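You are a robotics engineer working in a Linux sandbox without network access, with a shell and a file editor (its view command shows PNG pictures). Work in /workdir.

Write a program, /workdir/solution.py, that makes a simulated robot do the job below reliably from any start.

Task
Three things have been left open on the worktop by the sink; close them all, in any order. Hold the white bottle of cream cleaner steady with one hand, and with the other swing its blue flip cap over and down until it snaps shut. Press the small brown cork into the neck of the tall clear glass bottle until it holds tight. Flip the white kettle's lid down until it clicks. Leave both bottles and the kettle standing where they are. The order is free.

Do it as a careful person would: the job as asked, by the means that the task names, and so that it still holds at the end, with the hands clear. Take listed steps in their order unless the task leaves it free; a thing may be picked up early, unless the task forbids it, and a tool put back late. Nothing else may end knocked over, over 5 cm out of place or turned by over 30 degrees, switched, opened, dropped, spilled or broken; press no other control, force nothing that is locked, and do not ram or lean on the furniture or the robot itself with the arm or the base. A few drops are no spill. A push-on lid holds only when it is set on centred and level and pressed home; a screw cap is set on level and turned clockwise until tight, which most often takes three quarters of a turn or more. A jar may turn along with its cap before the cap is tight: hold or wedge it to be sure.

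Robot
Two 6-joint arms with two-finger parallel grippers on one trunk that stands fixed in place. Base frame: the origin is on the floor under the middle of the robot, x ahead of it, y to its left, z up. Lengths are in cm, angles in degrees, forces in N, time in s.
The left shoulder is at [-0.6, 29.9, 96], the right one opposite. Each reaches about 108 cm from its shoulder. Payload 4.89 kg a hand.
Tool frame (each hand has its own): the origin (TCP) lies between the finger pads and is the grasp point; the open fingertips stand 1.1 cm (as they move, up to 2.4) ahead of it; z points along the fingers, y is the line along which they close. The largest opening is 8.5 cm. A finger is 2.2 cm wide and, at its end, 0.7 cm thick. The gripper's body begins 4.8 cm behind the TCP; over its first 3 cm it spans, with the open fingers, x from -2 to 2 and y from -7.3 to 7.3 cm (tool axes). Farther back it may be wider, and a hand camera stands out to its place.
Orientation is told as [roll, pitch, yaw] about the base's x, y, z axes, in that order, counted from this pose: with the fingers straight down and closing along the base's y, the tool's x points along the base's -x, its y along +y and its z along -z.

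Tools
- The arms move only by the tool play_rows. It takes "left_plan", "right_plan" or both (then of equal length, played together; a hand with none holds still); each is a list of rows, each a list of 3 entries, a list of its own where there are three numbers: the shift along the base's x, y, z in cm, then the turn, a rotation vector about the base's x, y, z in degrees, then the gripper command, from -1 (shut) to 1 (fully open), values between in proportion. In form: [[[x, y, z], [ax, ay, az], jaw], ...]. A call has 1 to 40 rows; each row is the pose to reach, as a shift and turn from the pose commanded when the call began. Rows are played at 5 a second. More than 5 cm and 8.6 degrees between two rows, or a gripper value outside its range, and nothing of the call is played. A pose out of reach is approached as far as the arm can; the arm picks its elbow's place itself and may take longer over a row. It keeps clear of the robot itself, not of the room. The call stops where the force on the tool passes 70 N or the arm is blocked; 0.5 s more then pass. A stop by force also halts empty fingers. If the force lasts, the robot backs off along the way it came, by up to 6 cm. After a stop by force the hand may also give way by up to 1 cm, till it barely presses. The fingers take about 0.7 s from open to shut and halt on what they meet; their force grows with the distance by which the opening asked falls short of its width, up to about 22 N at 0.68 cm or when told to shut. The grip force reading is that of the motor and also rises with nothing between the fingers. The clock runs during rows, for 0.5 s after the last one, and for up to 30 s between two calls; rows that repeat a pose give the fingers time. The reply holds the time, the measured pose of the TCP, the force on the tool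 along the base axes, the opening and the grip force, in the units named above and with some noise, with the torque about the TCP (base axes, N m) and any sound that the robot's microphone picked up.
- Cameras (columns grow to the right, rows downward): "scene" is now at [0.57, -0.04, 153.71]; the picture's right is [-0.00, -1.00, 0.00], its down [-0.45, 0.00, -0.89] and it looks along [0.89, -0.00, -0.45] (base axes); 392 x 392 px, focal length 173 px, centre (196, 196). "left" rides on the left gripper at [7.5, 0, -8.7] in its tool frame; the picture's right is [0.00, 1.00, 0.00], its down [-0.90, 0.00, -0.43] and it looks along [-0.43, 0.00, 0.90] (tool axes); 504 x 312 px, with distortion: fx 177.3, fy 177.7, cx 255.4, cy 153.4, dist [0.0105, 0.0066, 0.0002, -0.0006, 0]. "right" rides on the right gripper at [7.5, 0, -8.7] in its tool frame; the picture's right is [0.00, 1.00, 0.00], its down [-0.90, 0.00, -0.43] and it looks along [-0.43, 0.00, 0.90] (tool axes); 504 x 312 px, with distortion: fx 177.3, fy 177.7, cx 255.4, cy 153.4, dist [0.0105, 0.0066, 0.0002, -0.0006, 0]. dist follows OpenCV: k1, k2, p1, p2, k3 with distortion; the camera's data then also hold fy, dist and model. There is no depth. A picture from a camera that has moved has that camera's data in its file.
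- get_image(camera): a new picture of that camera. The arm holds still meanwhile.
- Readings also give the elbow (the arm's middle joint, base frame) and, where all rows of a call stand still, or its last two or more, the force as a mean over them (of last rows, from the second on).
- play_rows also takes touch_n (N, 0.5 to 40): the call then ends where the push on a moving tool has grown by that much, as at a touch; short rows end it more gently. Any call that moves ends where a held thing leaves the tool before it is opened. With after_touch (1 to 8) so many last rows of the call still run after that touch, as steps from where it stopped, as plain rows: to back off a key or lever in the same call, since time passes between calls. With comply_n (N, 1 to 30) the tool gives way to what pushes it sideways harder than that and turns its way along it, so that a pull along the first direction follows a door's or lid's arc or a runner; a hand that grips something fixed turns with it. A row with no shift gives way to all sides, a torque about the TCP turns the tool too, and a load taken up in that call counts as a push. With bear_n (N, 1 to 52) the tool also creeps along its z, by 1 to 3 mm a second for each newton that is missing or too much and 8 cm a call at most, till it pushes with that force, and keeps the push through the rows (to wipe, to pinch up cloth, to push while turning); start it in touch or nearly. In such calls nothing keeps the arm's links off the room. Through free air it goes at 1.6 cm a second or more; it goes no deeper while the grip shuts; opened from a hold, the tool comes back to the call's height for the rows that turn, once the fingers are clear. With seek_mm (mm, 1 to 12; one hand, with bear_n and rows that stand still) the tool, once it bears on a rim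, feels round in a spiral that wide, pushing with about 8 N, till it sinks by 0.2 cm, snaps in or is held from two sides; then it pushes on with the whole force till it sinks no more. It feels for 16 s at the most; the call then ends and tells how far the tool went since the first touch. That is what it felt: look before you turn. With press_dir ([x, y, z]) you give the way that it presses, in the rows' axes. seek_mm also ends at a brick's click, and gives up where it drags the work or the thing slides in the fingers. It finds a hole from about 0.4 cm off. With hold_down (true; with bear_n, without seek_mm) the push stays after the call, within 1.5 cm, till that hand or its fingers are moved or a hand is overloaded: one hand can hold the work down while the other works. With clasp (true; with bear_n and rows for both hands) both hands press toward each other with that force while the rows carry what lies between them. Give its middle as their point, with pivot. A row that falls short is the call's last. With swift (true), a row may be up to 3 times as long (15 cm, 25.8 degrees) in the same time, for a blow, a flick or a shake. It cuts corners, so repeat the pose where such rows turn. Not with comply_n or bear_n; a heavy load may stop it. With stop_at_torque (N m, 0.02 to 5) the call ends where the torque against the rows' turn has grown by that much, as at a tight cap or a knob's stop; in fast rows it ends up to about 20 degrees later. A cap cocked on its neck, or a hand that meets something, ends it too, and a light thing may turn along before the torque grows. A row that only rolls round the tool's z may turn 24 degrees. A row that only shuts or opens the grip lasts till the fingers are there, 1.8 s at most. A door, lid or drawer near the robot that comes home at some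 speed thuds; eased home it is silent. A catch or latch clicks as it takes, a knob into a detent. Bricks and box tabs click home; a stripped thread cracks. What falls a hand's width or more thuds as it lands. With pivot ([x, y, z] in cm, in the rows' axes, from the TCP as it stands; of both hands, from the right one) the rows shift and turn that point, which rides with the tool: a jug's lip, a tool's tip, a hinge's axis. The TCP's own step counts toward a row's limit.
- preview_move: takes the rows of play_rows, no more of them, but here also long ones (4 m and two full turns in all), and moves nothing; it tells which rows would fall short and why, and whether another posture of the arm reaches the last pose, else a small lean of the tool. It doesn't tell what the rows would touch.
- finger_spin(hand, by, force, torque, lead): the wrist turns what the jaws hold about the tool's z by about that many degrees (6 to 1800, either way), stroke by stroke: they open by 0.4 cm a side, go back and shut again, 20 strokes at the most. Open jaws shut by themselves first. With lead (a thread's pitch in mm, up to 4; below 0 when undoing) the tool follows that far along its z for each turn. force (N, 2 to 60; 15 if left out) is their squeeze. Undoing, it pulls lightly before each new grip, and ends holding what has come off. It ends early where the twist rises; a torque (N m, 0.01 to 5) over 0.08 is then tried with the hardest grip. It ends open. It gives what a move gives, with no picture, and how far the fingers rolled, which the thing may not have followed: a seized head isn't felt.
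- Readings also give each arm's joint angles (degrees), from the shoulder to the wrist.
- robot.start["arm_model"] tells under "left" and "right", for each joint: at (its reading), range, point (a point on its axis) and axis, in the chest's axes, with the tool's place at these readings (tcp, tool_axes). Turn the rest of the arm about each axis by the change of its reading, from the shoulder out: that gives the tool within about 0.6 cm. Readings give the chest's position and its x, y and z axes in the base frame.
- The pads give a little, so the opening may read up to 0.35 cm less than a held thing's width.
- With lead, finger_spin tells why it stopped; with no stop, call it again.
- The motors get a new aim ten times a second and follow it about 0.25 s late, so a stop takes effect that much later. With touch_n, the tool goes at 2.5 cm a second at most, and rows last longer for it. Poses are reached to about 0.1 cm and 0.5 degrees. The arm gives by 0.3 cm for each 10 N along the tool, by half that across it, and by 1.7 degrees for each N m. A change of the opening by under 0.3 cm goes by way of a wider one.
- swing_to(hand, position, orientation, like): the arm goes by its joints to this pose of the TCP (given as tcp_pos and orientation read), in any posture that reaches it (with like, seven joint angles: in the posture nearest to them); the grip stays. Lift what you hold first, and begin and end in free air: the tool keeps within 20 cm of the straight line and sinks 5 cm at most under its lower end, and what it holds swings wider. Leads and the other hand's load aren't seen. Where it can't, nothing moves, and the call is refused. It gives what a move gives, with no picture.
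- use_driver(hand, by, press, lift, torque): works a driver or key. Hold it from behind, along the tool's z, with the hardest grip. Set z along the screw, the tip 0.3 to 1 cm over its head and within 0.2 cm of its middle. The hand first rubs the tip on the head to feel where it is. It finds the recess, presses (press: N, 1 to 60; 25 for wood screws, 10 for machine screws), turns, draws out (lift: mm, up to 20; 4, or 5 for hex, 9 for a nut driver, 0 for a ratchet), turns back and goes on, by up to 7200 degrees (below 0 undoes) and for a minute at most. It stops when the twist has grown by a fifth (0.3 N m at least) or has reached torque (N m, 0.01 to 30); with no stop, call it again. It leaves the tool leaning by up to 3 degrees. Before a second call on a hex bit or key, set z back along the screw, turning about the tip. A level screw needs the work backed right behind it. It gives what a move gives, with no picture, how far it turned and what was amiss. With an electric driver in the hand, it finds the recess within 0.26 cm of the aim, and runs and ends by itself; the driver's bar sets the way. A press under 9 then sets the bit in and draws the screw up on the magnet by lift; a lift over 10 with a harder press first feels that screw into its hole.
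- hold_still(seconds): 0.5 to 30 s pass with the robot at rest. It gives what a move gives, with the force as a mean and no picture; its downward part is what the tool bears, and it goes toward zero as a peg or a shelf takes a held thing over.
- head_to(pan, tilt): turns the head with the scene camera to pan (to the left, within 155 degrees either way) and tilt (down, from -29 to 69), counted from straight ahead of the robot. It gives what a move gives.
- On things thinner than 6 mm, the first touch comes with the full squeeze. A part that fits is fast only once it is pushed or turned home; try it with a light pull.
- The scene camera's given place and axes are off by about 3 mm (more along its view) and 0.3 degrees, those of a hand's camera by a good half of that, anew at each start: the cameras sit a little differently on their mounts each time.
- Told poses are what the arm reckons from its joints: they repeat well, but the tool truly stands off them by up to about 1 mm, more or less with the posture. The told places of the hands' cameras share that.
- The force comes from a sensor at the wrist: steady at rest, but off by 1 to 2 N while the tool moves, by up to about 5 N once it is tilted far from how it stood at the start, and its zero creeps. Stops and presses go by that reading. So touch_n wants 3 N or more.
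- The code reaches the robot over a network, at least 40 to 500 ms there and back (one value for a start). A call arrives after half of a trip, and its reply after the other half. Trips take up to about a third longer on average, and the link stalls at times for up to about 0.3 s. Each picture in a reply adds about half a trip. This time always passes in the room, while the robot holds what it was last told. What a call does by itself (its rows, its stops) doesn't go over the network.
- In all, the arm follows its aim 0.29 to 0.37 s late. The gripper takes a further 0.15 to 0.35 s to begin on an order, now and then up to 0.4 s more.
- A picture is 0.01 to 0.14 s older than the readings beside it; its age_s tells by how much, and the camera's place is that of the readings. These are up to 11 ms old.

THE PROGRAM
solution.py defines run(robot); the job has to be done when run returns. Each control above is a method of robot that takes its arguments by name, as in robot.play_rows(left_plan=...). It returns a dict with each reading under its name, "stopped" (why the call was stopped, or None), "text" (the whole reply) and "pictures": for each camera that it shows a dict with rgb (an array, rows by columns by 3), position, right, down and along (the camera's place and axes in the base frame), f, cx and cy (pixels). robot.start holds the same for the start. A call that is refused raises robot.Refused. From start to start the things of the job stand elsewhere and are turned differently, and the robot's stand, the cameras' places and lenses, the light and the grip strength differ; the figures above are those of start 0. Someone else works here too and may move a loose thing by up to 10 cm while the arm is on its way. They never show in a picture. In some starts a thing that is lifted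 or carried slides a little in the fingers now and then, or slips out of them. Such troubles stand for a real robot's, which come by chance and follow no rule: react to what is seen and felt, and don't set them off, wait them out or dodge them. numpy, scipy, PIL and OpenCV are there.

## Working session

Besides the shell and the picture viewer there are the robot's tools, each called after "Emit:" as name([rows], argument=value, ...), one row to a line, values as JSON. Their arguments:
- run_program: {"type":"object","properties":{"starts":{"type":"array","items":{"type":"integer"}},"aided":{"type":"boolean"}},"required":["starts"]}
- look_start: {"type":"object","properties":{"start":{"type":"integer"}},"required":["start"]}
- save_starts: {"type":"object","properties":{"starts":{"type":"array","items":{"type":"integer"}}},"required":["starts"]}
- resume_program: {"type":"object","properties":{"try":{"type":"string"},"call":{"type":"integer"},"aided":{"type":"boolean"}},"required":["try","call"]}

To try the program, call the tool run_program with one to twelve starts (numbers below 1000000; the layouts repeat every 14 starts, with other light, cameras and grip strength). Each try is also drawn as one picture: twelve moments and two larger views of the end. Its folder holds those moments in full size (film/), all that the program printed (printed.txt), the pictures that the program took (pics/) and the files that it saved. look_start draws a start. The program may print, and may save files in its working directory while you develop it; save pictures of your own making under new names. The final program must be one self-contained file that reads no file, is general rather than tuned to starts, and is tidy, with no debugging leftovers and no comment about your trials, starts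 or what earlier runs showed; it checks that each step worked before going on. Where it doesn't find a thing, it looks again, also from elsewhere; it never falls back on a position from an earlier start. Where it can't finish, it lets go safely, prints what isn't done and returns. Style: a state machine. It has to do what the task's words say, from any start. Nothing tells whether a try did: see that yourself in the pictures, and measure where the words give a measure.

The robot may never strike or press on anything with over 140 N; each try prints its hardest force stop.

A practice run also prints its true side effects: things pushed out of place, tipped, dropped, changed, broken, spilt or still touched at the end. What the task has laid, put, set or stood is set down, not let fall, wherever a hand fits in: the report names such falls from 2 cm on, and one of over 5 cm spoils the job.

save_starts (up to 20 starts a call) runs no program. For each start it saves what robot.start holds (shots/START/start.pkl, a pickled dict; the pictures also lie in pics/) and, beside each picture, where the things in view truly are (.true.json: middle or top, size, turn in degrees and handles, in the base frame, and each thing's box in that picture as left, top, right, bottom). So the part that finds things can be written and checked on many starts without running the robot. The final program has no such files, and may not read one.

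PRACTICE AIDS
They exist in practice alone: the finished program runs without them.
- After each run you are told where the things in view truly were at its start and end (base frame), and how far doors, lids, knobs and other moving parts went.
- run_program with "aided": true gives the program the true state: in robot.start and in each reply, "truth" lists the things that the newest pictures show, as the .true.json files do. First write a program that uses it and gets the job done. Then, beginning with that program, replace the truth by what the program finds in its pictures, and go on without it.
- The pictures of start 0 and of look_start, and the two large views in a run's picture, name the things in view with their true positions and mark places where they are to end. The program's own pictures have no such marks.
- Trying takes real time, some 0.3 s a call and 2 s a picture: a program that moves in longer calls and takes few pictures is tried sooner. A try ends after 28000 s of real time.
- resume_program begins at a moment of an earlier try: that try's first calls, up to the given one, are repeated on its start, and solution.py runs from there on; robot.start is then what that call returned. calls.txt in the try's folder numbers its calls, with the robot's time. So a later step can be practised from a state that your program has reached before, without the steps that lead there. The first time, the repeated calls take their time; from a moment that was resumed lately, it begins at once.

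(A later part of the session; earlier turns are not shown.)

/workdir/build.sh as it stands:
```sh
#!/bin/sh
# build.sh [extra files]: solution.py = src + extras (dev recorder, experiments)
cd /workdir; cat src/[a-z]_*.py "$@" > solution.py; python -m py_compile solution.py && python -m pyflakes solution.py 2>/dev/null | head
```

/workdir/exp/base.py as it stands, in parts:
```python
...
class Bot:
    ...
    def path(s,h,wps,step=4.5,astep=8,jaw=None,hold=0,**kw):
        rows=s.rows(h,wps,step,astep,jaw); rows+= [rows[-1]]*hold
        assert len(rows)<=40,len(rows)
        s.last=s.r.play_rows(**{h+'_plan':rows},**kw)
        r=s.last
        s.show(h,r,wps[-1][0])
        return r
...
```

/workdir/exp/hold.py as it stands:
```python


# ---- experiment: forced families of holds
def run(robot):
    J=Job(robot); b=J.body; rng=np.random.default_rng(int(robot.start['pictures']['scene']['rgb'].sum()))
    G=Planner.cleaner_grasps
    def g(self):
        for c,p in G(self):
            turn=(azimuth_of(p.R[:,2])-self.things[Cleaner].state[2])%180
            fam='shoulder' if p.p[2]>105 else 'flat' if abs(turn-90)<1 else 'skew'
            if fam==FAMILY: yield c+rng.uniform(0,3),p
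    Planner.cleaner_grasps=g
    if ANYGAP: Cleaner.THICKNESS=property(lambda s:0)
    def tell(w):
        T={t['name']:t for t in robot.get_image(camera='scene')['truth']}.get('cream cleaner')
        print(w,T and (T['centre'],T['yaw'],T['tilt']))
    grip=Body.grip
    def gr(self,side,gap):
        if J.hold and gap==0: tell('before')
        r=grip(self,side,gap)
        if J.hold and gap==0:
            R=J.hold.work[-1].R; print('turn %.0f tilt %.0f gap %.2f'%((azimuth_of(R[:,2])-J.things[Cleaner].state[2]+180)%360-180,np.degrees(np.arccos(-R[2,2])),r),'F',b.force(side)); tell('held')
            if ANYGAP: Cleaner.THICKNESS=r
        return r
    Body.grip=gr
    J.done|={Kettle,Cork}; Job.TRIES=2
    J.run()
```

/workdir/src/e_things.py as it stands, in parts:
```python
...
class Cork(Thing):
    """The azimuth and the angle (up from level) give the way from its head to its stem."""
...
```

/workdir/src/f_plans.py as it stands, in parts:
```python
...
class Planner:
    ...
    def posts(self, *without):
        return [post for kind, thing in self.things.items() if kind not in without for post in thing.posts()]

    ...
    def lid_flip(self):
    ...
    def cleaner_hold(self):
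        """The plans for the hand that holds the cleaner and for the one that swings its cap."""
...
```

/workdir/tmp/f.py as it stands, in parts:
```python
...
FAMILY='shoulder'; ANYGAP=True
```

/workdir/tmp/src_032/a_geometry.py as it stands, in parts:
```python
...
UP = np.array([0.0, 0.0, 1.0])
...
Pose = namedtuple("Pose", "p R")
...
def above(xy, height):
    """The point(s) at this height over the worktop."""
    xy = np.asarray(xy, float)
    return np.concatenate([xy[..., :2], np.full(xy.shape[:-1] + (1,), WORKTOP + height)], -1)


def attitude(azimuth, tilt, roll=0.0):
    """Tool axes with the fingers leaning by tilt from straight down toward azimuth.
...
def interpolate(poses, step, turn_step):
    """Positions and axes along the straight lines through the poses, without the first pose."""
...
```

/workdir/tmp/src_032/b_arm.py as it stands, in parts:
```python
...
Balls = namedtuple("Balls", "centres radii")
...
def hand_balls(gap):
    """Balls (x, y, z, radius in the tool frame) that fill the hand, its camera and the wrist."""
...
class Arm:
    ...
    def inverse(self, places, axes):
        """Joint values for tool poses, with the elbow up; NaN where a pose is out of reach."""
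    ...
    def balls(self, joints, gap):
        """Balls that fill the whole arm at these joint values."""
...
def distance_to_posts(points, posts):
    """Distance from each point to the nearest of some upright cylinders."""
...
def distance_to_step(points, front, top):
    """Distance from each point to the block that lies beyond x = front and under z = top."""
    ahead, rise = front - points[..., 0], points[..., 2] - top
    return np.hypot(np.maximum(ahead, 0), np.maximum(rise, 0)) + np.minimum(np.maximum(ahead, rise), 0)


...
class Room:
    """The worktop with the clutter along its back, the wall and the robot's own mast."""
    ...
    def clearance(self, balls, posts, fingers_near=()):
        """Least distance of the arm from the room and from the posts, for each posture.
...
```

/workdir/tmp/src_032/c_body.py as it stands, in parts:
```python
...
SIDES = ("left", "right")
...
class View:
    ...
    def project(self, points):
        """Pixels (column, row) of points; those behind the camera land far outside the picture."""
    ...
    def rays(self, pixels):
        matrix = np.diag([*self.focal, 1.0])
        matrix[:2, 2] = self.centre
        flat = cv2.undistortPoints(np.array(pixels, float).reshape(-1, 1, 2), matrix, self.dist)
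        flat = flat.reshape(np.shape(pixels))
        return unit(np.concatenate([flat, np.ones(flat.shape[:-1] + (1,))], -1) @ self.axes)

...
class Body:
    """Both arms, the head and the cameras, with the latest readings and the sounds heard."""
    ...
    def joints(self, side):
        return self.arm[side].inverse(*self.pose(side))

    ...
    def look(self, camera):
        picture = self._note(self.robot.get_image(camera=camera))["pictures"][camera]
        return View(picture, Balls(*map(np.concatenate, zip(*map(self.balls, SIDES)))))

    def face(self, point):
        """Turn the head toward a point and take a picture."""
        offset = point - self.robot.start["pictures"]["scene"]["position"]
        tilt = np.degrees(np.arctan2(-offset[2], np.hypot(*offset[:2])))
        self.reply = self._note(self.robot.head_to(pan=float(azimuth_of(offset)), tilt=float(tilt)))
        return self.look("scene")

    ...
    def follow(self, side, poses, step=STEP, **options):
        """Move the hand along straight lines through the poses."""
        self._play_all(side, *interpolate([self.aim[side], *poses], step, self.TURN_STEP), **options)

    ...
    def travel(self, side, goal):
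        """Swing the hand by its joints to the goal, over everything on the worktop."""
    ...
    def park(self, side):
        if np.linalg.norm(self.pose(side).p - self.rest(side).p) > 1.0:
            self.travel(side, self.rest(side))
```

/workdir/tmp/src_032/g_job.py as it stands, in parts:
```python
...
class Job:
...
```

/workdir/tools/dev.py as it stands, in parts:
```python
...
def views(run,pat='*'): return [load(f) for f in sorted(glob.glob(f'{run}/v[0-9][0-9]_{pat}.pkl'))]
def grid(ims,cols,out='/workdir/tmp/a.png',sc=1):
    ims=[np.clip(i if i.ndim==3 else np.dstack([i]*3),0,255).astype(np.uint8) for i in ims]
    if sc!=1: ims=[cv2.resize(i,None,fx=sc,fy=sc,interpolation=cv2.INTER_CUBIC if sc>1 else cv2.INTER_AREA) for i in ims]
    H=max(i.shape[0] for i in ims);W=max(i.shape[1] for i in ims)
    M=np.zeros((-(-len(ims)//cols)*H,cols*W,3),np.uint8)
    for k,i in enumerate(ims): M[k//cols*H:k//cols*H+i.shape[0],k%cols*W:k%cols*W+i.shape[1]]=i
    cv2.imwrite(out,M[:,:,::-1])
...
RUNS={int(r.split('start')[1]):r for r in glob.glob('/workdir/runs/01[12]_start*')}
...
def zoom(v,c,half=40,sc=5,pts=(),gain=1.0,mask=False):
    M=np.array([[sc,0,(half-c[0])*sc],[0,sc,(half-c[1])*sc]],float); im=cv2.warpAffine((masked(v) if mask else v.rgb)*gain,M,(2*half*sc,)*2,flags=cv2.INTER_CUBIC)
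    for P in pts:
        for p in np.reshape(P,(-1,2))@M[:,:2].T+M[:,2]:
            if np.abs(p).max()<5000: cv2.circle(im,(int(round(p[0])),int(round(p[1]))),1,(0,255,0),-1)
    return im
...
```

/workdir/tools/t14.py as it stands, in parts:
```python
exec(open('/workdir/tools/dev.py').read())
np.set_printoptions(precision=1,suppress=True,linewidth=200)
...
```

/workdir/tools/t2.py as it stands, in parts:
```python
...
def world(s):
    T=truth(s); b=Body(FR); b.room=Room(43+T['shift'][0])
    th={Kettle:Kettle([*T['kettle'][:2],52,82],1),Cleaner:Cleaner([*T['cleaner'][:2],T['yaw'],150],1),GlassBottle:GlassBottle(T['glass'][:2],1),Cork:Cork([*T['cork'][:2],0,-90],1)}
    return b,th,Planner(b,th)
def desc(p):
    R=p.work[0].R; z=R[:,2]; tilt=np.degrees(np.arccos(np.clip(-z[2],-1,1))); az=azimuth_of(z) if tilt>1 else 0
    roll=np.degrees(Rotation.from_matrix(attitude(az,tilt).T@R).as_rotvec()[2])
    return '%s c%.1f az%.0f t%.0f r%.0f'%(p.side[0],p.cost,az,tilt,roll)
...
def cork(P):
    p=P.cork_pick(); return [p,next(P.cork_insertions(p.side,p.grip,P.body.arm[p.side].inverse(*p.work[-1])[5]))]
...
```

```bash
cd /workdir && cut -c1-170 runs/033_start10/log.txt | grep -v "^look" | sed -n 9,50p
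```

```text
   refit Cleaner [ 59.33 -13.43 258.5  150.  ] 0.75 d0.10
   refit Kettle [ 63.04 -38.67  53.69  82.  ] 0.68 d0.20
   plan hold the cleaner l c11.9 az-71 t85 r0 [-28.48  -3.54  31.89]
   plan hold the cleaner r c0.4 az78 t15 r180 [ 0.    0.   19.15]
  33.5 hold_cleaner r n12  [33.99, -51.97, 140.43] err [-0.01  0.03 -0.07] F [ 0.2  0.4 -0.2] gap 8.53 0.1  
  38.9 hold_cleaner l n22  [27.96, -8.48, 139.68] err [-0.04 -0.01  0.01] F [ 5.  -0.9  1.1] gap 8.53 0.1  
  43.6 hold_cleaner l n19  [56.43, -4.97, 107.98] err [-0.05 -0.05  0.2 ] F [ 4.8 -1.1  1.1] gap 8.53 0.1  
   refit Cleaner [ 59.08 -13.35 256.5  156.5 ] 0.48 d0.26
  45.9 hold_cleaner l n5  [59.39, -13.38, 106.78] err [ 0.06  0.04 -0.22] F [ 4.5 -0.3  1.2] gap 8.53 0.0  
  48.4 hold_cleaner l n3  [59.35, -13.35, 106.88] err [-0.04  0.03  0.1 ] F [ 3.42 -0.8   2.64] gap 6.36 25.3  
   plan the cap r c1.0 az54 t33 r152 [ 0.  0. 19.]
  52.9 swing_cap r n15  [57.24, -23.81, 132.29] err [-0.01  0.01 -0.01] F [ 0.5 -0.9  0.3] gap 0.0 15.7  
  55.6 swing_cap r n9  [57.2, -23.81, 113.31] err [-0.05  0.01  0.02] F [ 0.4 -0.4 -0.2] gap 0.0 15.9  
  61.1 swing_cap r n22 {'touch_n': 12.0} [59.04, -14.97, 115.56] err [-0.    0.02 -0.03] F [ 0.3 -0.5  0.4] gap 0.0 15.8  
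  62.6 swing_cap r n3 {'touch_n': 12.0} [59.18, -14.44, 114.88] err [ 0.02 -0.03 -0.01] F [ 0.1 -0.3  0.6] gap 0.0 16.0  
  63.9 snap_cap r n2  [59.17, -14.44, 114.89] err [ 0.01 -0.03  0.  ] F [-0.01 -0.23  0.36] gap 0.0 16.0  
  66.0 snap_cap r n8 {'touch_n': 4.0} [59.08, -14.44, 114.07] err [-0.08 -0.03  0.78] F [0.  0.4 1.5] gap 0.0 15.7 click stopped in row 7 (right hand): the force on the t
  68.4 snap_cap r n7 {'bear_n': 12.4} [59.08, -14.45, 114.01] err [ 0.   -0.01 -0.06] F [-2.14  0.01 10.76] gap 0.0 16.3  
  69.8 snap_cap r n2  [59.11, -14.45, 115.93] err [ 0.03 -0.01 -0.64] F [ 0.1 -0.1 -0.7] gap 0.0 16.0  
  72.0 release_cleaner r n7  [59.11, -14.46, 132.34] err [ 0.   -0.01  0.04] F [ 0.2 -0.1  0. ] gap 0.0 16.2  
  75.9 release_cleaner r n15  [34.01, -51.92, 140.49] err [ 0.01  0.08 -0.01] F [0.4 0.6 0. ] gap 0.0 15.9  
  78.7 release_cleaner l n3  [59.23, -13.27, 107.04] err [-0.16  0.11  0.26] F [ 4.53 -1.2   1.1 ] gap 8.48 0.2  
  83.3 release_cleaner l n19  [28.05, -8.55, 139.57] err [ 0.05 -0.08 -0.1 ] F [ 4.6 -1.1  0.5] gap 8.48 0.0  
  88.6 finish l n22  [34.03, 51.95, 140.37] err [ 0.03 -0.05 -0.13] F [-0.1 -0.4 -0.3] gap 8.48 0.0  
```

View /workdir/runs/033_start10/film.png

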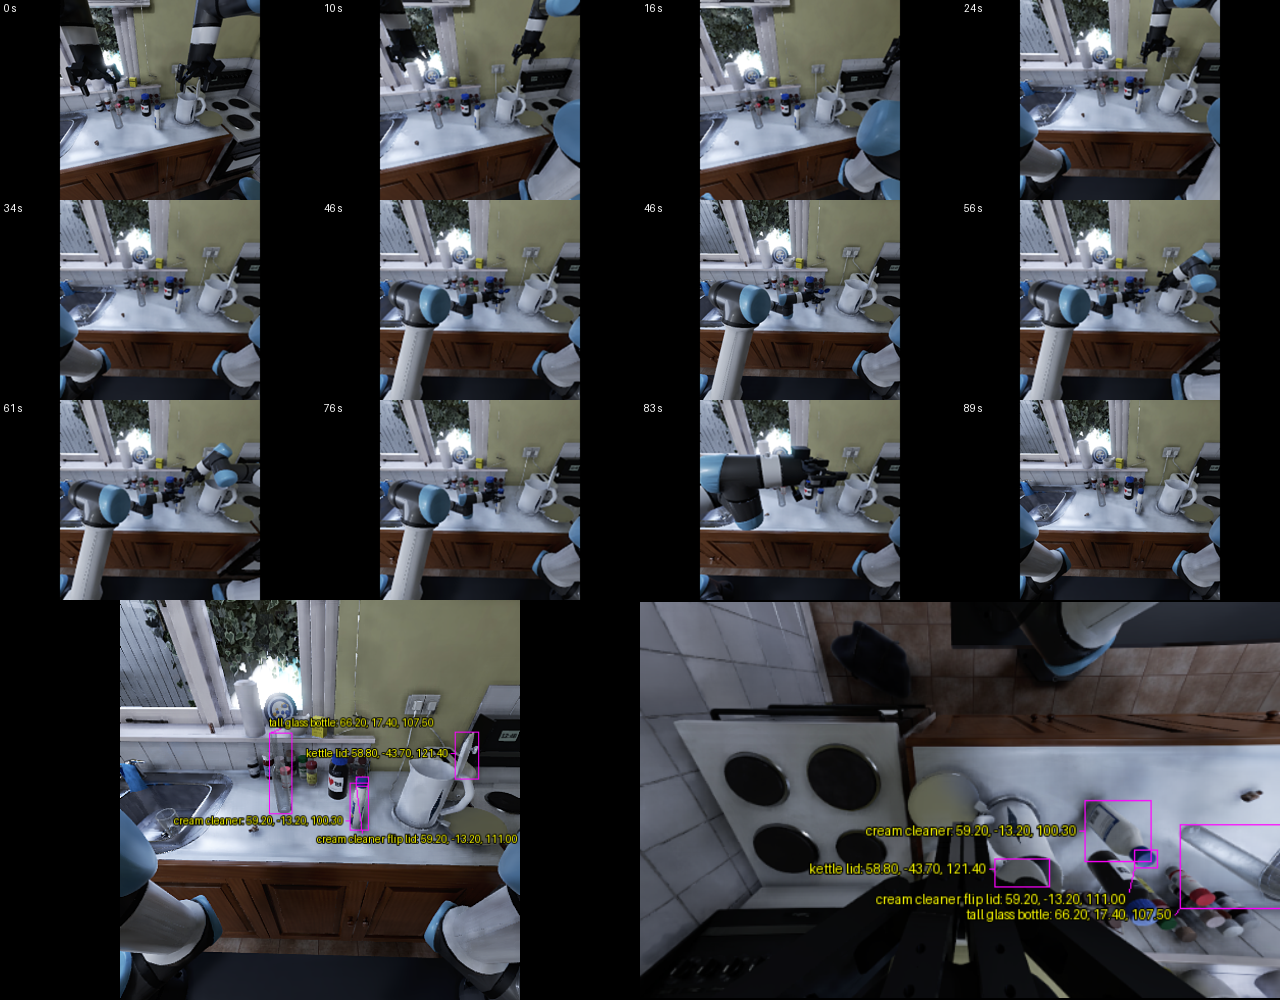

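```bash
cd /workdir && ls runs/033_start10/film runs/033_start10/pics | head -50; python - <<'EOF'
exec(open('/workdir/tools/dev.py').read())
ims=[]
for v in views('runs/033_start10'):
    p=v.project(np.array([52,30,91.8]))
    if 0<p[0]<v.rgb.shape[1] and 0<p[1]<v.rgb.shape[0]:
        im=zoom(v,p,14,7).copy(); cv2.putText(im,os.path.basename(v.file)[:3]+' %.0fs'%v.rec['reply']['t'],(3,15),0,0.5,(255,255,0)); ims.append(im)
for f in sorted(glob.glob('runs/033_start10/film/*.png')):
    im=cv2.imread(f)[:,:,::-1]
    if im.shape[0]==im.shape[1]:
        k=im.shape[0]/400; c=np.array([134,228])*k; h=int(16*k)
        im=cv2.resize(im[int(c[1])-h:int(c[1])+h,int(c[0])-h:int(c[0])+h],(196,196),interpolation=cv2.INTER_CUBIC).copy(); cv2.putText(im,os.path.basename(f)[:14],(3,15),0,0.5,(255,255,0)); ims.append(im)
grid(ims,7)
EOF
```

```text
runs/033_start10/film:
00_0s.png
01_10s.png
02_16s.png
03_24s.png
04_34s.png
05_46s.png
06_46s.png
07_56s.png
08_61s.png
09_76s.png
10_83s.png
11_89s.png

runs/033_start10/pics:
000_left.json
000_left.png
000_right.json
000_right.png
000_scene.json
000_scene.png
003_left.json
003_left.png
005_right.json
005_right.png
009_left.json
009_left.png
010_right.json
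010_right.png
015_scene.json
015_scene.png
018_right.json
018_right.png
024_left.json
024_left.png
027_scene.json
027_scene.png
029_scene.json
029_scene.png
```

View /workdir/tmp/a.png

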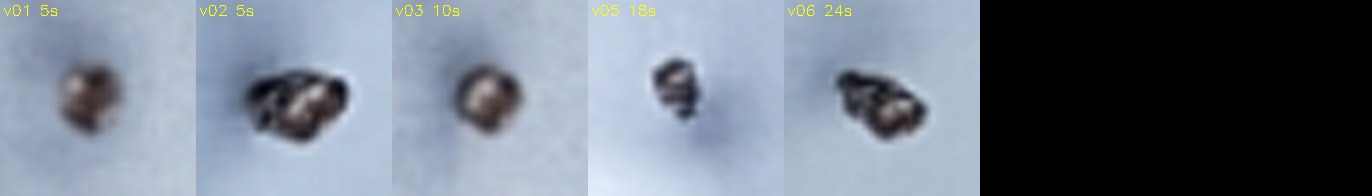

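```bash
cd /workdir && python - <<'EOF'
exec(open('/workdir/tools/dev.py').read())
ims=[]
for f in sorted(glob.glob('runs/033_start10/film/*.png'))[3:]:
    im=cv2.imread(f)[:,:,::-1]; H,W=im.shape[:2]; k=H/400; c=np.array([134*k+(W-H)/2,228*k]); h=int(18*k)
    im=cv2.resize(im[int(c[1])-h:int(c[1])+h,int(c[0])-h:int(c[0])+h],(220,220),interpolation=cv2.INTER_CUBIC).copy(); cv2.putText(im,os.path.basename(f)[:14],(3,15),0,0.5,(255,255,0)); ims.append(im)
print(H,W)
grid(ims,5)
# clearance of the left arm from the cork along the logged motions
b=Body(type('R',(),{'start':_d})); b.room=Room(38); a=b.arm['left']; R=attitude(-71,85)
ck=Cork([52,30,0,-90],1).posts()
P=[Pose(np.array(p),R) for p in ([27.96,-8.48,139.68],[56.43,-4.97,107.98],[59.39,-13.38,106.78])]
q=a.inverse(*interpolate([P[0],*P],2,7.5)); B=a.balls(q,8.5)
print('cork',(distance_to_posts(B.centres,ck)-B.radii).min(-1).round(1)); print('room',b.room.clearance(B,[]).round(1)); print('lowest',(B.centres[...,2]-B.radii).min(-1).round(1))
EOF
```

```text
400 640
cork [39.7 38.  36.3 34.6 32.9 31.2 29.5 27.8 26.1 24.3 22.6 20.9 19.1 17.4
 15.6 13.8 12.1 10.3  8.5  6.8  5.1  3.4  1.8  1.5  1.4  1.6  2.3  3.4]
room [12.9 14.1 15.  14.8 14.6 14.5 14.1 13.1 12.2 11.4 10.9 10.5 10.3 10.4
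 10.7 11.2 11.9 10.8  9.4  8.   6.5  5.1  3.6  3.4  3.1  2.9  2.6  2.4]
lowest [90. 90. 90. 90. 90. 90. 90. 90. 90. 90. 90. 90. 90. 90. 90. 90. 90. 90.
 90. 90. 90. 90. 90. 90. 90. 90. 90. 90.]
```

View /workdir/tmp/a.png

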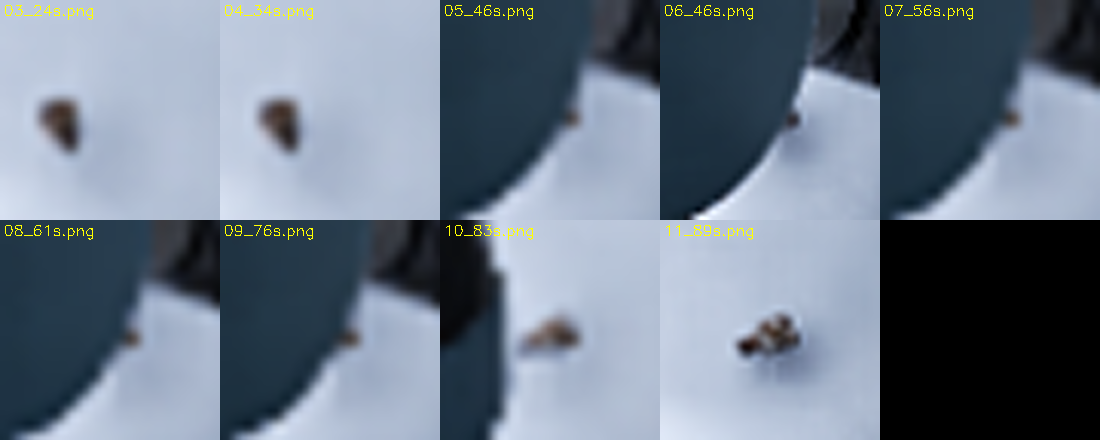

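```bash
cd /workdir && python - <<'EOF'
exec(open('/workdir/tools/dev.py').read())
import json
b=Body(type('R',(),{'start':_d})); a=b.arm['left']; R=attitude(-71.5,85)
ck=Cork([52,30,0,-90],1).posts()
P=[Pose(np.array(p),R) for p in ([27.96,-8.48,139.68],[56.43,-4.97,107.98],[59.39,-13.38,106.78])]
q=a.inverse(*interpolate([P[0],*P],2,7.5)); B=a.balls(q,8.5); D=distance_to_posts(B.centres,ck)-B.radii
i,j=np.unravel_index(D.argmin(),D.shape); print(i,j,len(hand_balls(8.5)),B.centres[i,j],B.radii[j]); print(B.centres[i,len(hand_balls(8.5))-3:len(hand_balls(8.5))+10].round(1))
v5=views('runs/033_start10')[4]
def overlay(im,v,B,sc,off=(0,0)):
    im=cv2.resize(im,None,fx=sc,fy=sc,interpolation=cv2.INTER_CUBIC); M=np.zeros(im.shape[:2],np.uint8)
    g=np.stack(np.meshgrid(np.arange(im.shape[1]),np.arange(im.shape[0])),-1); rays=v.rays((g+0.5)/sc-0.5)
    for c,r in zip(B.centres-v.origin,B.radii): M|=(rays@c>np.sqrt(max(c@c-r*r,0))).astype(np.uint8)
    im=np.ascontiguousarray(im); cv2.drawContours(im,cv2.findContours(M,cv2.RETR_LIST,cv2.CHAIN_APPROX_NONE)[0],-1,(0,255,0),1); return im
f=cv2.imread('runs/033_start10/film/10_83s.png')[:,:,::-1]; f=cv2.resize(f[:,120:520],(392,392))
im1=overlay(f,v5,a.balls(a.inverse(np.array([28.05,-8.55,139.57]),R),8.5),2.5)
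f=cv2.imread('runs/033_start10/pics/029_scene.png')[:,:,::-1]
im2=overlay(f,v5,a.balls(a.inverse(np.array([59.35,-13.35,106.88]),R),6.3),2.5)
grid([im1[200:800],im2[200:800]],2)
EOF
```

```text
24 44 27 [52.46182    27.77156362 99.72165321] 4.9
[[ 51.9   8.7 109.1]
 [ 51.   11.5 109.3]
 [ 49.6  15.8 109.7]
 [ 48.3  15.   97.7]
 [ 48.8  14.9 101.7]
 [ 49.4  14.7 105.7]
 [ 50.   14.5 109.6]
 [ 53.   29.7  99.7]
 [ 51.9  26.   99.7]
 [ 50.8  22.3  99.7]
 [ 49.7  18.6  99.7]
 [ 48.5  15.   99.7]
 [ 29.5  34.8 130.7]]
```

View /workdir/tmp/a.png

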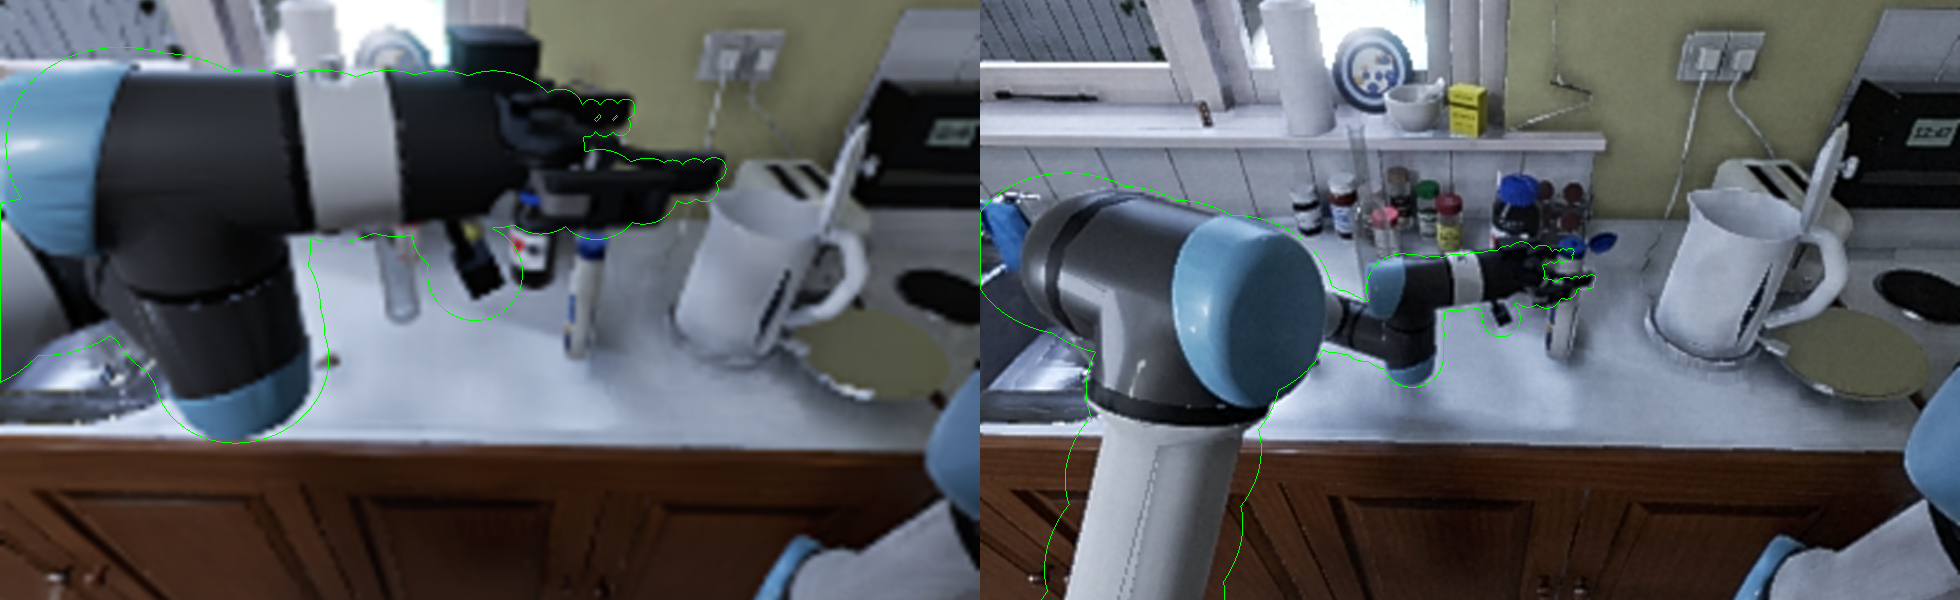

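```bash
cd /workdir && cat > exp/probe.py <<'EOF'


# ---- experiment: how near may the wrist come to the cork
def run(robot):
    J=Job(robot); b=J.body; b.room=Room(38.0)
    for s in SIDES: b.park(s)
    ck=Cork([52,30,0,-90],1); a=b.arm['left']; R=attitude(-71.5,85)
    top=Pose(np.array([27.96,-8.48,139.68]),R); b.travel('left',top); v=b.face(above((52,30),0)); ims=[]
    def shot():
        v=b.look('scene'); p=v.project(np.array([52,30,91.8])).astype(int); ims.append(v.rgb[p[1]-12:p[1]+12,p[0]-12:p[0]+12])
    shot()
    for dz in (3,2,1.3,0.6,0,-0.6):
        P=[Pose(np.array(p)+dz*UP,R) for p in ([56.43,-4.97,107.8],[58.2,-10.0,107.3])]
        B=a.balls(a.inverse(*interpolate([top,*P],1,7.5)),8.5)
        b.follow('left',P[:1],step=2.5); b.follow('left',P[1:],step=2.0)
        print(dz,'model clearance %.2f'%(distance_to_posts(B.centres,ck.posts())-B.radii).min(),b.reply['left_joint angles'],np.degrees(b.joints('left')),b.reply['left_elbow'])
        b.follow('left',[P[0],top],step=3.0); shot()
    cv2.imwrite('probe.png',cv2.resize(np.hstack(ims)[:,:,::-1],None,fx=8,fy=8,interpolation=cv2.INTER_CUBIC))
EOF
./build.sh exp/rec.py exp/probe.py
```

```text
(no output)
```

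Emit:
run_program(starts=[10], aided=true)

```text
start 10: the program ran to its end; ended at 76 s after 30 calls; force stops 0; side effects: tall bottle/cap tipped; picture: runs/034_start10/film.png
truly, at the start (base frame, cm): cream cleaner middle [59.1, -13.3, 100.3], turned 169.0 degrees; cream cleaner flip lid middle [58.3, -17.2, 111.4], turned to 150.0 degrees (shut 0.0, open 150.0); tall glass bottle middle [66.2, 17.4, 107.5], turned 173.0 degrees; kettle lid middle [58.8, -43.7, 121.4], turned to 81.9 degrees (shut 0.0, open 82.0)
truly, at the end (base frame, cm): cream cleaner middle [59.1, -13.3, 100.3], turned 169.0 degrees; cream cleaner flip lid middle [58.3, -17.2, 111.4], turned to 150.0 degrees (shut 0.0, open 150.0); tall glass bottle middle [66.2, 17.4, 107.5], turned 173.0 degrees; kettle lid middle [58.8, -43.7, 121.4], turned to 81.9 degrees (shut 0.0, open 82.0)
truly, parts that move: cream cleaner flip lid turns from 0 (shut) to 150 (open) degrees: 150 at the start, 150 to 150 on the way, 150 at the end; kettle lid turns from 0 (shut) to 82 (open) degrees: 81.9 at the start, 81.9 to 81.9 on the way, 81.9 at the end
3 model clearance 4.29 [18.6, 33.5, 0.0, 103.9, 218.9, 37.4, -6.6] [ 18.63  33.53 103.92 218.88  37.44  -6.63] [28.01, 33.81, 131.41]
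2 model clearance 3.30 [18.7, 34.6, 0.0, 104.1, 220.2, 37.4, -6.6] [ 18.65  34.61 104.09 220.13  37.45  -6.61] [28.7, 33.59, 130.98]
1.3 model clearance 2.60 [18.6, 35.4, 0.0, 104.1, 221.0, 37.4, -6.6] [ 18.61  35.4  104.12 220.94  37.41  -6.64] [29.1, 33.51, 130.69]
0.6 model clearance 1.91 [18.6, 36.0, 0.0, 104.3, 221.8, 37.4, -6.6] [ 18.56  36.07 104.26 221.73  37.27  -6.64] [29.51, 33.39, 130.4]
0 model clearance 1.31 [18.6, 37.1, 0.0, 104.1, 222.9, 37.3, -6.6] [ 18.61  37.11 104.11 222.94  37.3   -6.57] [30.1, 33.2, 129.91]
-0.6 model clearance 0.71 [18.5, 37.4, 0.0, 104.4, 223.5, 37.2, -6.6] [ 18.56  37.46 104.47 223.49  37.25  -6.69] [30.29, 33.08, 129.7]
[ WARN:0@151.467] global loadsave.cpp:1063 imwrite_ Unsupported depth image for selected encoder is fallbacked to CV_8U.
```

View /workdir/runs/034_start10/probe.png

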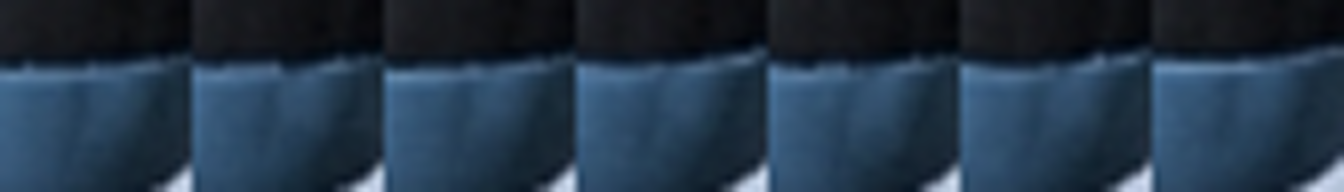

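```bash
cd /workdir && sed -i "s/v=b.look('scene'); p=v.project(np.array(\[52,30,91.8\])).astype(int); ims.append(v.rgb\[p\[1\]-12:p\[1\]+12,p\[0\]-12:p\[0\]+12\])/v=b.look('right'); p=v.project(np.array([52,30,91.8])).astype(int); ims.append(v.rgb[p[1]-14:p[1]+14,p[0]-20:p[0]+20].astype(np.uint8))/; s/fx=8,fy=8/fx=5,fy=5/; s/    ck=Cork/    b.travel('right',Pose(np.array([50,-38,141.]),attitude(0,12))); ck=Cork/" exp/probe.py && ./build.sh exp/rec.py exp/probe.py
```

```text
(no output)
```

Emit:
run_program(starts=[10], aided=true)

```text
start 10: the program ran to its end; ended at 78 s after 31 calls; force stops 0; side effects: tall bottle/cap tipped; picture: runs/035_start10/film.png
truly, at the start (base frame, cm): cream cleaner middle [59.1, -13.3, 100.3], turned 169.0 degrees; cream cleaner flip lid middle [58.3, -17.2, 111.4], turned to 150.0 degrees (shut 0.0, open 150.0); tall glass bottle middle [66.2, 17.4, 107.5], turned 173.0 degrees; kettle lid middle [58.8, -43.7, 121.4], turned to 81.9 degrees (shut 0.0, open 82.0)
truly, at the end (base frame, cm): cream cleaner middle [59.1, -13.3, 100.3], turned 169.0 degrees; cream cleaner flip lid middle [58.3, -17.2, 111.4], turned to 150.0 degrees (shut 0.0, open 150.0); tall glass bottle middle [66.2, 17.4, 107.5], turned 173.0 degrees; kettle lid middle [58.8, -43.7, 121.4], turned to 81.9 degrees (shut 0.0, open 82.0); electric kettle middle [60.7, -41.2, 103.6], turned -128.0 degrees
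truly, parts that move: cream cleaner flip lid turns from 0 (shut) to 150 (open) degrees: 150 at the start, 150 to 150 on the way, 150 at the end; kettle lid turns from 0 (shut) to 82 (open) degrees: 81.9 at the start, 81.9 to 81.9 on the way, 81.9 at the end
3 model clearance 4.29 [18.6, 33.6, 0.0, 103.7, 219.0, 37.3, -6.7] [ 18.62  33.62 103.75 219.13  37.41  -6.64] [28.1, 33.82, 131.38]
2 model clearance 3.30 [18.6, 34.7, 0.0, 104.0, 220.4, 37.4, -6.7] [ 18.62  34.74 104.04 220.51  37.31  -6.65] [28.7, 33.61, 130.9]
1.3 model clearance 2.60 [18.6, 35.4, 0.0, 104.1, 221.2, 37.3, -6.7] [ 18.61  35.46 104.07 221.26  37.3   -6.65] [29.11, 33.5, 130.61]
0.6 model clearance 1.91 [18.6, 36.1, 0.0, 104.3, 222.1, 37.3, -6.7] [ 18.6   36.2  104.29 222.22  37.29  -6.64] [29.5, 33.3, 130.29]
0 model clearance 1.31 [18.5, 37.0, 0.0, 104.3, 223.0, 37.3, -6.7] [ 18.53  37.08 104.23 223.03  37.22  -6.67] [30.01, 33.2, 129.9]
-0.6 model clearance 0.71 [18.6, 37.5, 0.0, 104.3, 223.5, 37.4, -6.7] [ 18.61  37.58 104.29 223.6   37.3   -6.63] [30.3, 33.08, 129.69]
```

View /workdir/runs/035_start10/probe.png

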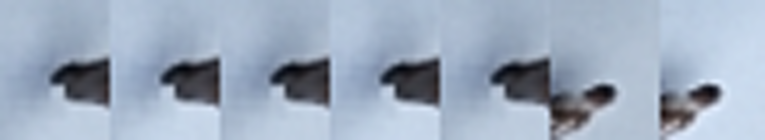

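```bash
cd /workdir
cat > tools/t19.py <<'EOF'
__name__='x'; exec(open('tools/t2.py').read())
N=len(hand_balls(0))
def links(b,th,p,gap,skip=()):
    a=b.arm[p.side]; poses=[*p.descent,*p.work]; B=a.balls(a.inverse(*interpolate([poses[0],*poses],1.,7.5)),gap)
    L=Balls(B.centres[:,N-1:],B.radii[N-1:]); posts=[q for k,t in th.items() if k not in skip for q in t.posts()]
    return 'links: things %.1f top %.1f'%((distance_to_posts(L.centres,posts)-L.radii).min(),(distance_to_step(L.centres,b.room.front,90)-L.radii).min())
for s in sorted(RUNS):
    b,th,P=world(s); out=f'{s:2d}'
    try:
        p=P.lid_flip(); out+=' lid c%.1f'%p.cost; th[Kettle].state[3]=0
        h,w=P.cleaner_hold(); out+=' | '+desc(h)+' h%.0f '%(h.work[-1].p[2]-90)+links(b,th,h,8.5)+' | c%.1f '%w.cost+links(b,th,w,0); th[Cleaner].state[3]=0
        k,i=cork(P); out+=' | c%.1f '%k.cost+links(b,th,k,5)+' | c%.1f'%i.cost
    except Setback as e: out+=' FAIL '+str(e)
    print(out)
EOF
OMP_NUM_THREADS=1 python tools/t19.py; grep -n "4.6, 4),\|4.6, 5),\|4.9, 9),\|6.4, 4),\|6.0, 8))\|25.5, 4.8" src/b_arm.py
```

```text
 0 lid c0.0 | l c0.5 az-58 t62 r0 h10 links: things 11.6 top 6.6 | c0.7 links: things 14.1 top 28.4 | c0.1 links: things 15.8 top 15.1 | c0.1
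 1 lid c0.0 | l c0.8 az-30 t44 r0 h13 links: things 14.8 top 23.4 | c5.5 links: things 9.8 top 31.7 | c0.1 links: things 16.6 top 17.7 | c0.1
 2 lid c0.0 | r c0.7 az-42 t52 r0 h13 links: things 9.2 top 20.3 | c0.6 links: things 3.1 top 30.2 | c0.5 links: things 16.2 top 14.8 | c0.1
 3 lid c0.0 | r c0.5 az87 t62 r0 h10 links: things 3.8 top 12.5 | c0.6 links: things 19.2 top 31.4 | c0.1 links: things 15.9 top 17.7 | c0.1
 4 lid c0.0 | r c0.5 az71 t62 r0 h10 links: things 14.1 top 14.2 | c0.3 links: things 19.1 top 35.8 | c0.1 links: things 15.7 top 16.9 | c0.1
 5 lid c0.0 | r c0.5 az85 t72 r0 h10 links: things 8.9 top 2.9 | c0.3 links: things 19.0 top 38.1 | c0.1 links: things 4.3 top 14.8 | c0.1
 6 lid c0.0 | l c0.5 az-116 t62 r0 h10 links: things 14.0 top 16.8 | c8.5 links: things 12.7 top 29.0 | c0.1 links: things 20.0 top 17.4 | c0.1
 7 lid c0.0 | l c0.5 az-47 t62 r0 h10 links: things 15.7 top 11.2 | c8.4 links: things 6.4 top 25.2 | c0.1 links: things 19.3 top 17.7 | c0.1
 8 lid c0.0 | l c0.5 az-89 t62 r0 h10 links: things 12.1 top 10.2 | c0.5 links: things 17.6 top 34.0 | c0.1 links: things 20.0 top 17.7 | c0.1
 9 lid c0.0 | l c1.4 az21 t52 r-0 h10 links: things 10.3 top 14.6 | c5.6 links: things 14.7 top 35.0 | c0.1 links: things 16.6 top 17.5 | c0.1
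10 lid c0.0 | l c0.5 az-11 t62 r-0 h10 links: things 15.7 top 8.1 | c0.3 links: things 12.7 top 24.6 | c0.1 links: things 20.0 top 17.8 | c0.1
11 lid c0.0 | r c0.6 az6 t72 r0 h10 links: things 7.2 top 2.4 | c2.9 links: things 2.4 top 33.2 | c0.1 links: things 20.0 top 17.7 | c0.1
12 lid c0.0 | l c0.5 az2 t72 r-0 h10 links: things 6.4 top 4.3 | c0.3 links: things 12.9 top 34.2 | c0.5 links: things 6.8 top 19.2 | c0.2
13 lid c0.0 | r c1.2 az130 t44 r0 h13 links: things 2.7 top 25.8 | c0.9 links: things 8.9 top 31.6 | c0.1 links: things 20.0 top 17.5 | c0.1
19:    balls += [(0, 0, -z, 4.0) for z in (9.8, 12.5, 15.0, 18.0, 21.0)] + [(0, 0, -25.5, 4.8)]
97:        for a, b, radius, count in ((wrist - aside - 2 * link, wrist - aside + self.knuckle * link, 4.6, 4),
98:                                    (wrist + 2 * across, wrist - aside, 4.6, 5),
99:                                    (middle, wrist, 4.9, 9),
100:                                    (middle, middle - 1.2 * aside, 6.4, 4),
101:                                    (self.base - aside, middle - aside, 6.0, 8)):
```

```bash
cd /workdir && sed -i 's/self.knuckle \* link, 4.6, 4)/self.knuckle * link, 5.6, 4)/; s/wrist - aside, 4.6, 5)/wrist - aside, 6.0, 5)/; s/(middle, wrist, 4.9, 9)/(middle, wrist, 6.9, 9)/; s/aside, 6.4, 4)/aside, 7.4, 4)/; s/middle - aside, 6.0, 8)/middle - aside, 6.8, 8)/; s/-25.5, 4.8)/-25.5, 5.4)/' src/b_arm.py && OMP_NUM_THREADS=1 python tools/t19.py && time OMP_NUM_THREADS=1 OPENBLAS_NUM_THREADS=1 python tools/t16.py 0 150 | head -16
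```

```text
 0 lid c0.0 | l c0.5 az-58 t62 r0 h10 links: things 10.2 top 5.6 | c0.7 links: things 12.1 top 27.6 | c0.1 links: things 14.8 top 13.2 | c0.1
 1 lid c0.0 | l c0.8 az-30 t44 r0 h13 links: things 13.8 top 22.2 | c5.5 links: things 7.9 top 30.6 | c0.1 links: things 15.4 top 16.3 | c0.1
 2 lid c0.0 | l c0.5 az-42 t62 r0 h10 links: things 2.8 top 5.7 | c1.1 links: things 15.1 top 27.2 | c0.5 links: things 15.2 top 13.4 | c0.1
 3 lid c0.0 | r c0.5 az87 t62 r0 h10 links: things 3.1 top 10.8 | c0.6 links: things 17.2 top 30.6 | c0.1 links: things 14.9 top 16.3 | c0.1
 4 lid c0.0 | r c0.5 az71 t62 r0 h10 links: things 13.1 top 12.2 | c0.3 links: things 17.9 top 33.8 | c0.1 links: things 14.7 top 15.5 | c0.1
 5 lid c0.0 | r c0.5 az85 t72 r0 h10 links: things 7.5 top 1.9 | c0.3 links: things 18.0 top 36.5 | c0.1 links: things 3.3 top 13.4 | c0.1
 6 lid c0.0 | l c0.5 az-116 t62 r0 h10 links: things 13.0 top 15.8 | c8.5 links: things 11.3 top 27.6 | c0.1 links: things 19.0 top 16.0 | c0.1
 7 lid c0.0 | l c0.7 az-47 t52 r0 h13 links: things 14.8 top 17.3 | c8.4 links: things 5.0 top 24.2 | c0.1 links: things 18.3 top 16.3 | c0.1
 8 lid c0.0 | l c0.5 az-89 t62 r0 h10 links: things 10.7 top 8.5 | c0.5 links: things 15.6 top 33.2 | c0.1 links: things 19.0 top 16.3 | c0.1
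 9 lid c0.0 | l c1.4 az21 t52 r-0 h10 links: things 9.3 top 13.0 | c5.6 links: things 12.7 top 34.2 | c0.1 links: things 15.6 top 16.1 | c0.1
10 lid c0.0 | l c0.6 az-11 t62 r-0 h13 links: things 14.0 top 9.1 | c0.3 links: things 11.7 top 23.8 | c0.1 links: things 19.0 top 16.4 | c0.1
11 lid c0.0 | r c0.6 az6 t62 r0 h10 links: things 5.6 top 5.8 | c3.1 links: things 3.6 top 30.4 | c0.1 links: things 19.0 top 16.3 | c0.1
12 lid c0.0 | l c0.5 az2 t72 r-0 h10 links: things 5.0 top 2.5 | c0.3 links: things 11.0 top 33.4 | c0.5 links: things 5.8 top 18.2 | c0.2
13 lid c0.0 | r c4.5 az130 t44 r0 h13 links: things 0.7 top 24.8 | c0.9 links: things 6.9 top 30.8 | c0.1 links: things 19.0 top 16.1 | c0.1
150 fail 1 tight 4
110 0 FAIL 0 sh[0 5] cl[ 66.3  -8.2 160.4] gl[64.6 11.4] 7s
73 0 1 65 sh[5 0] cl[ 52.7  19.  260.4] gl[56.3 40. ] 0s
78 0 45 0 sh[0 0] cl[ 67.1   5.2 205.1] gl[67.9 18.8] 6s
93 0 28 0 sh[5 5] cl[ 56.2  27.3 288.9] gl[53.1 15.7] 5s
95 0 17 0 sh[0 0] cl[ 67.1  -6.7 171.6] gl[56.5 20.5] 5s
141 0 14 0 sh[0 0] cl[ 68.9 -15.9 216.1] gl[51.5 26.3] 5s
74 0 13 0 sh[-5  5] cl[ 53.5  16.7 188.8] gl[58.7 32.4] 8s
0 0 1 13 sh[5 0] cl[ 57.9 -14.3 328.6] gl[52.4 38.6] 2s
1 0 12 0 sh[0 0] cl[ 67.9 -10.1 152.4] gl[70.7 16. ] 3s
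7 0 12 0 sh[5 0] cl[ 71.7  15.8 314.5] gl[57.6 15.5] 6s
54 0 12 0 sh[ 0 -5] cl[ 58.4 -17.7 163.9] gl[61.4  0.9] 2s
116 0 12 0 sh[-5 -5] cl[ 55.2  -8.7 180.7] gl[55.7 11.1] 4s
37 0 12 0 sh[-5  0] cl[ 56.6 -13.2 162. ] gl[59.6 16.4] 1s
72 0 0 11 sh[5 5] cl[ 52.1  -1.5 111.8] gl[54.9 39.2] 0s
28 0 11 0 sh[0 5] cl[ 66.5  20.4 118.6] gl[47.8  9.3] 1s
real	1m43.152s
user	3m23.667s
sys	0m0.336s
```

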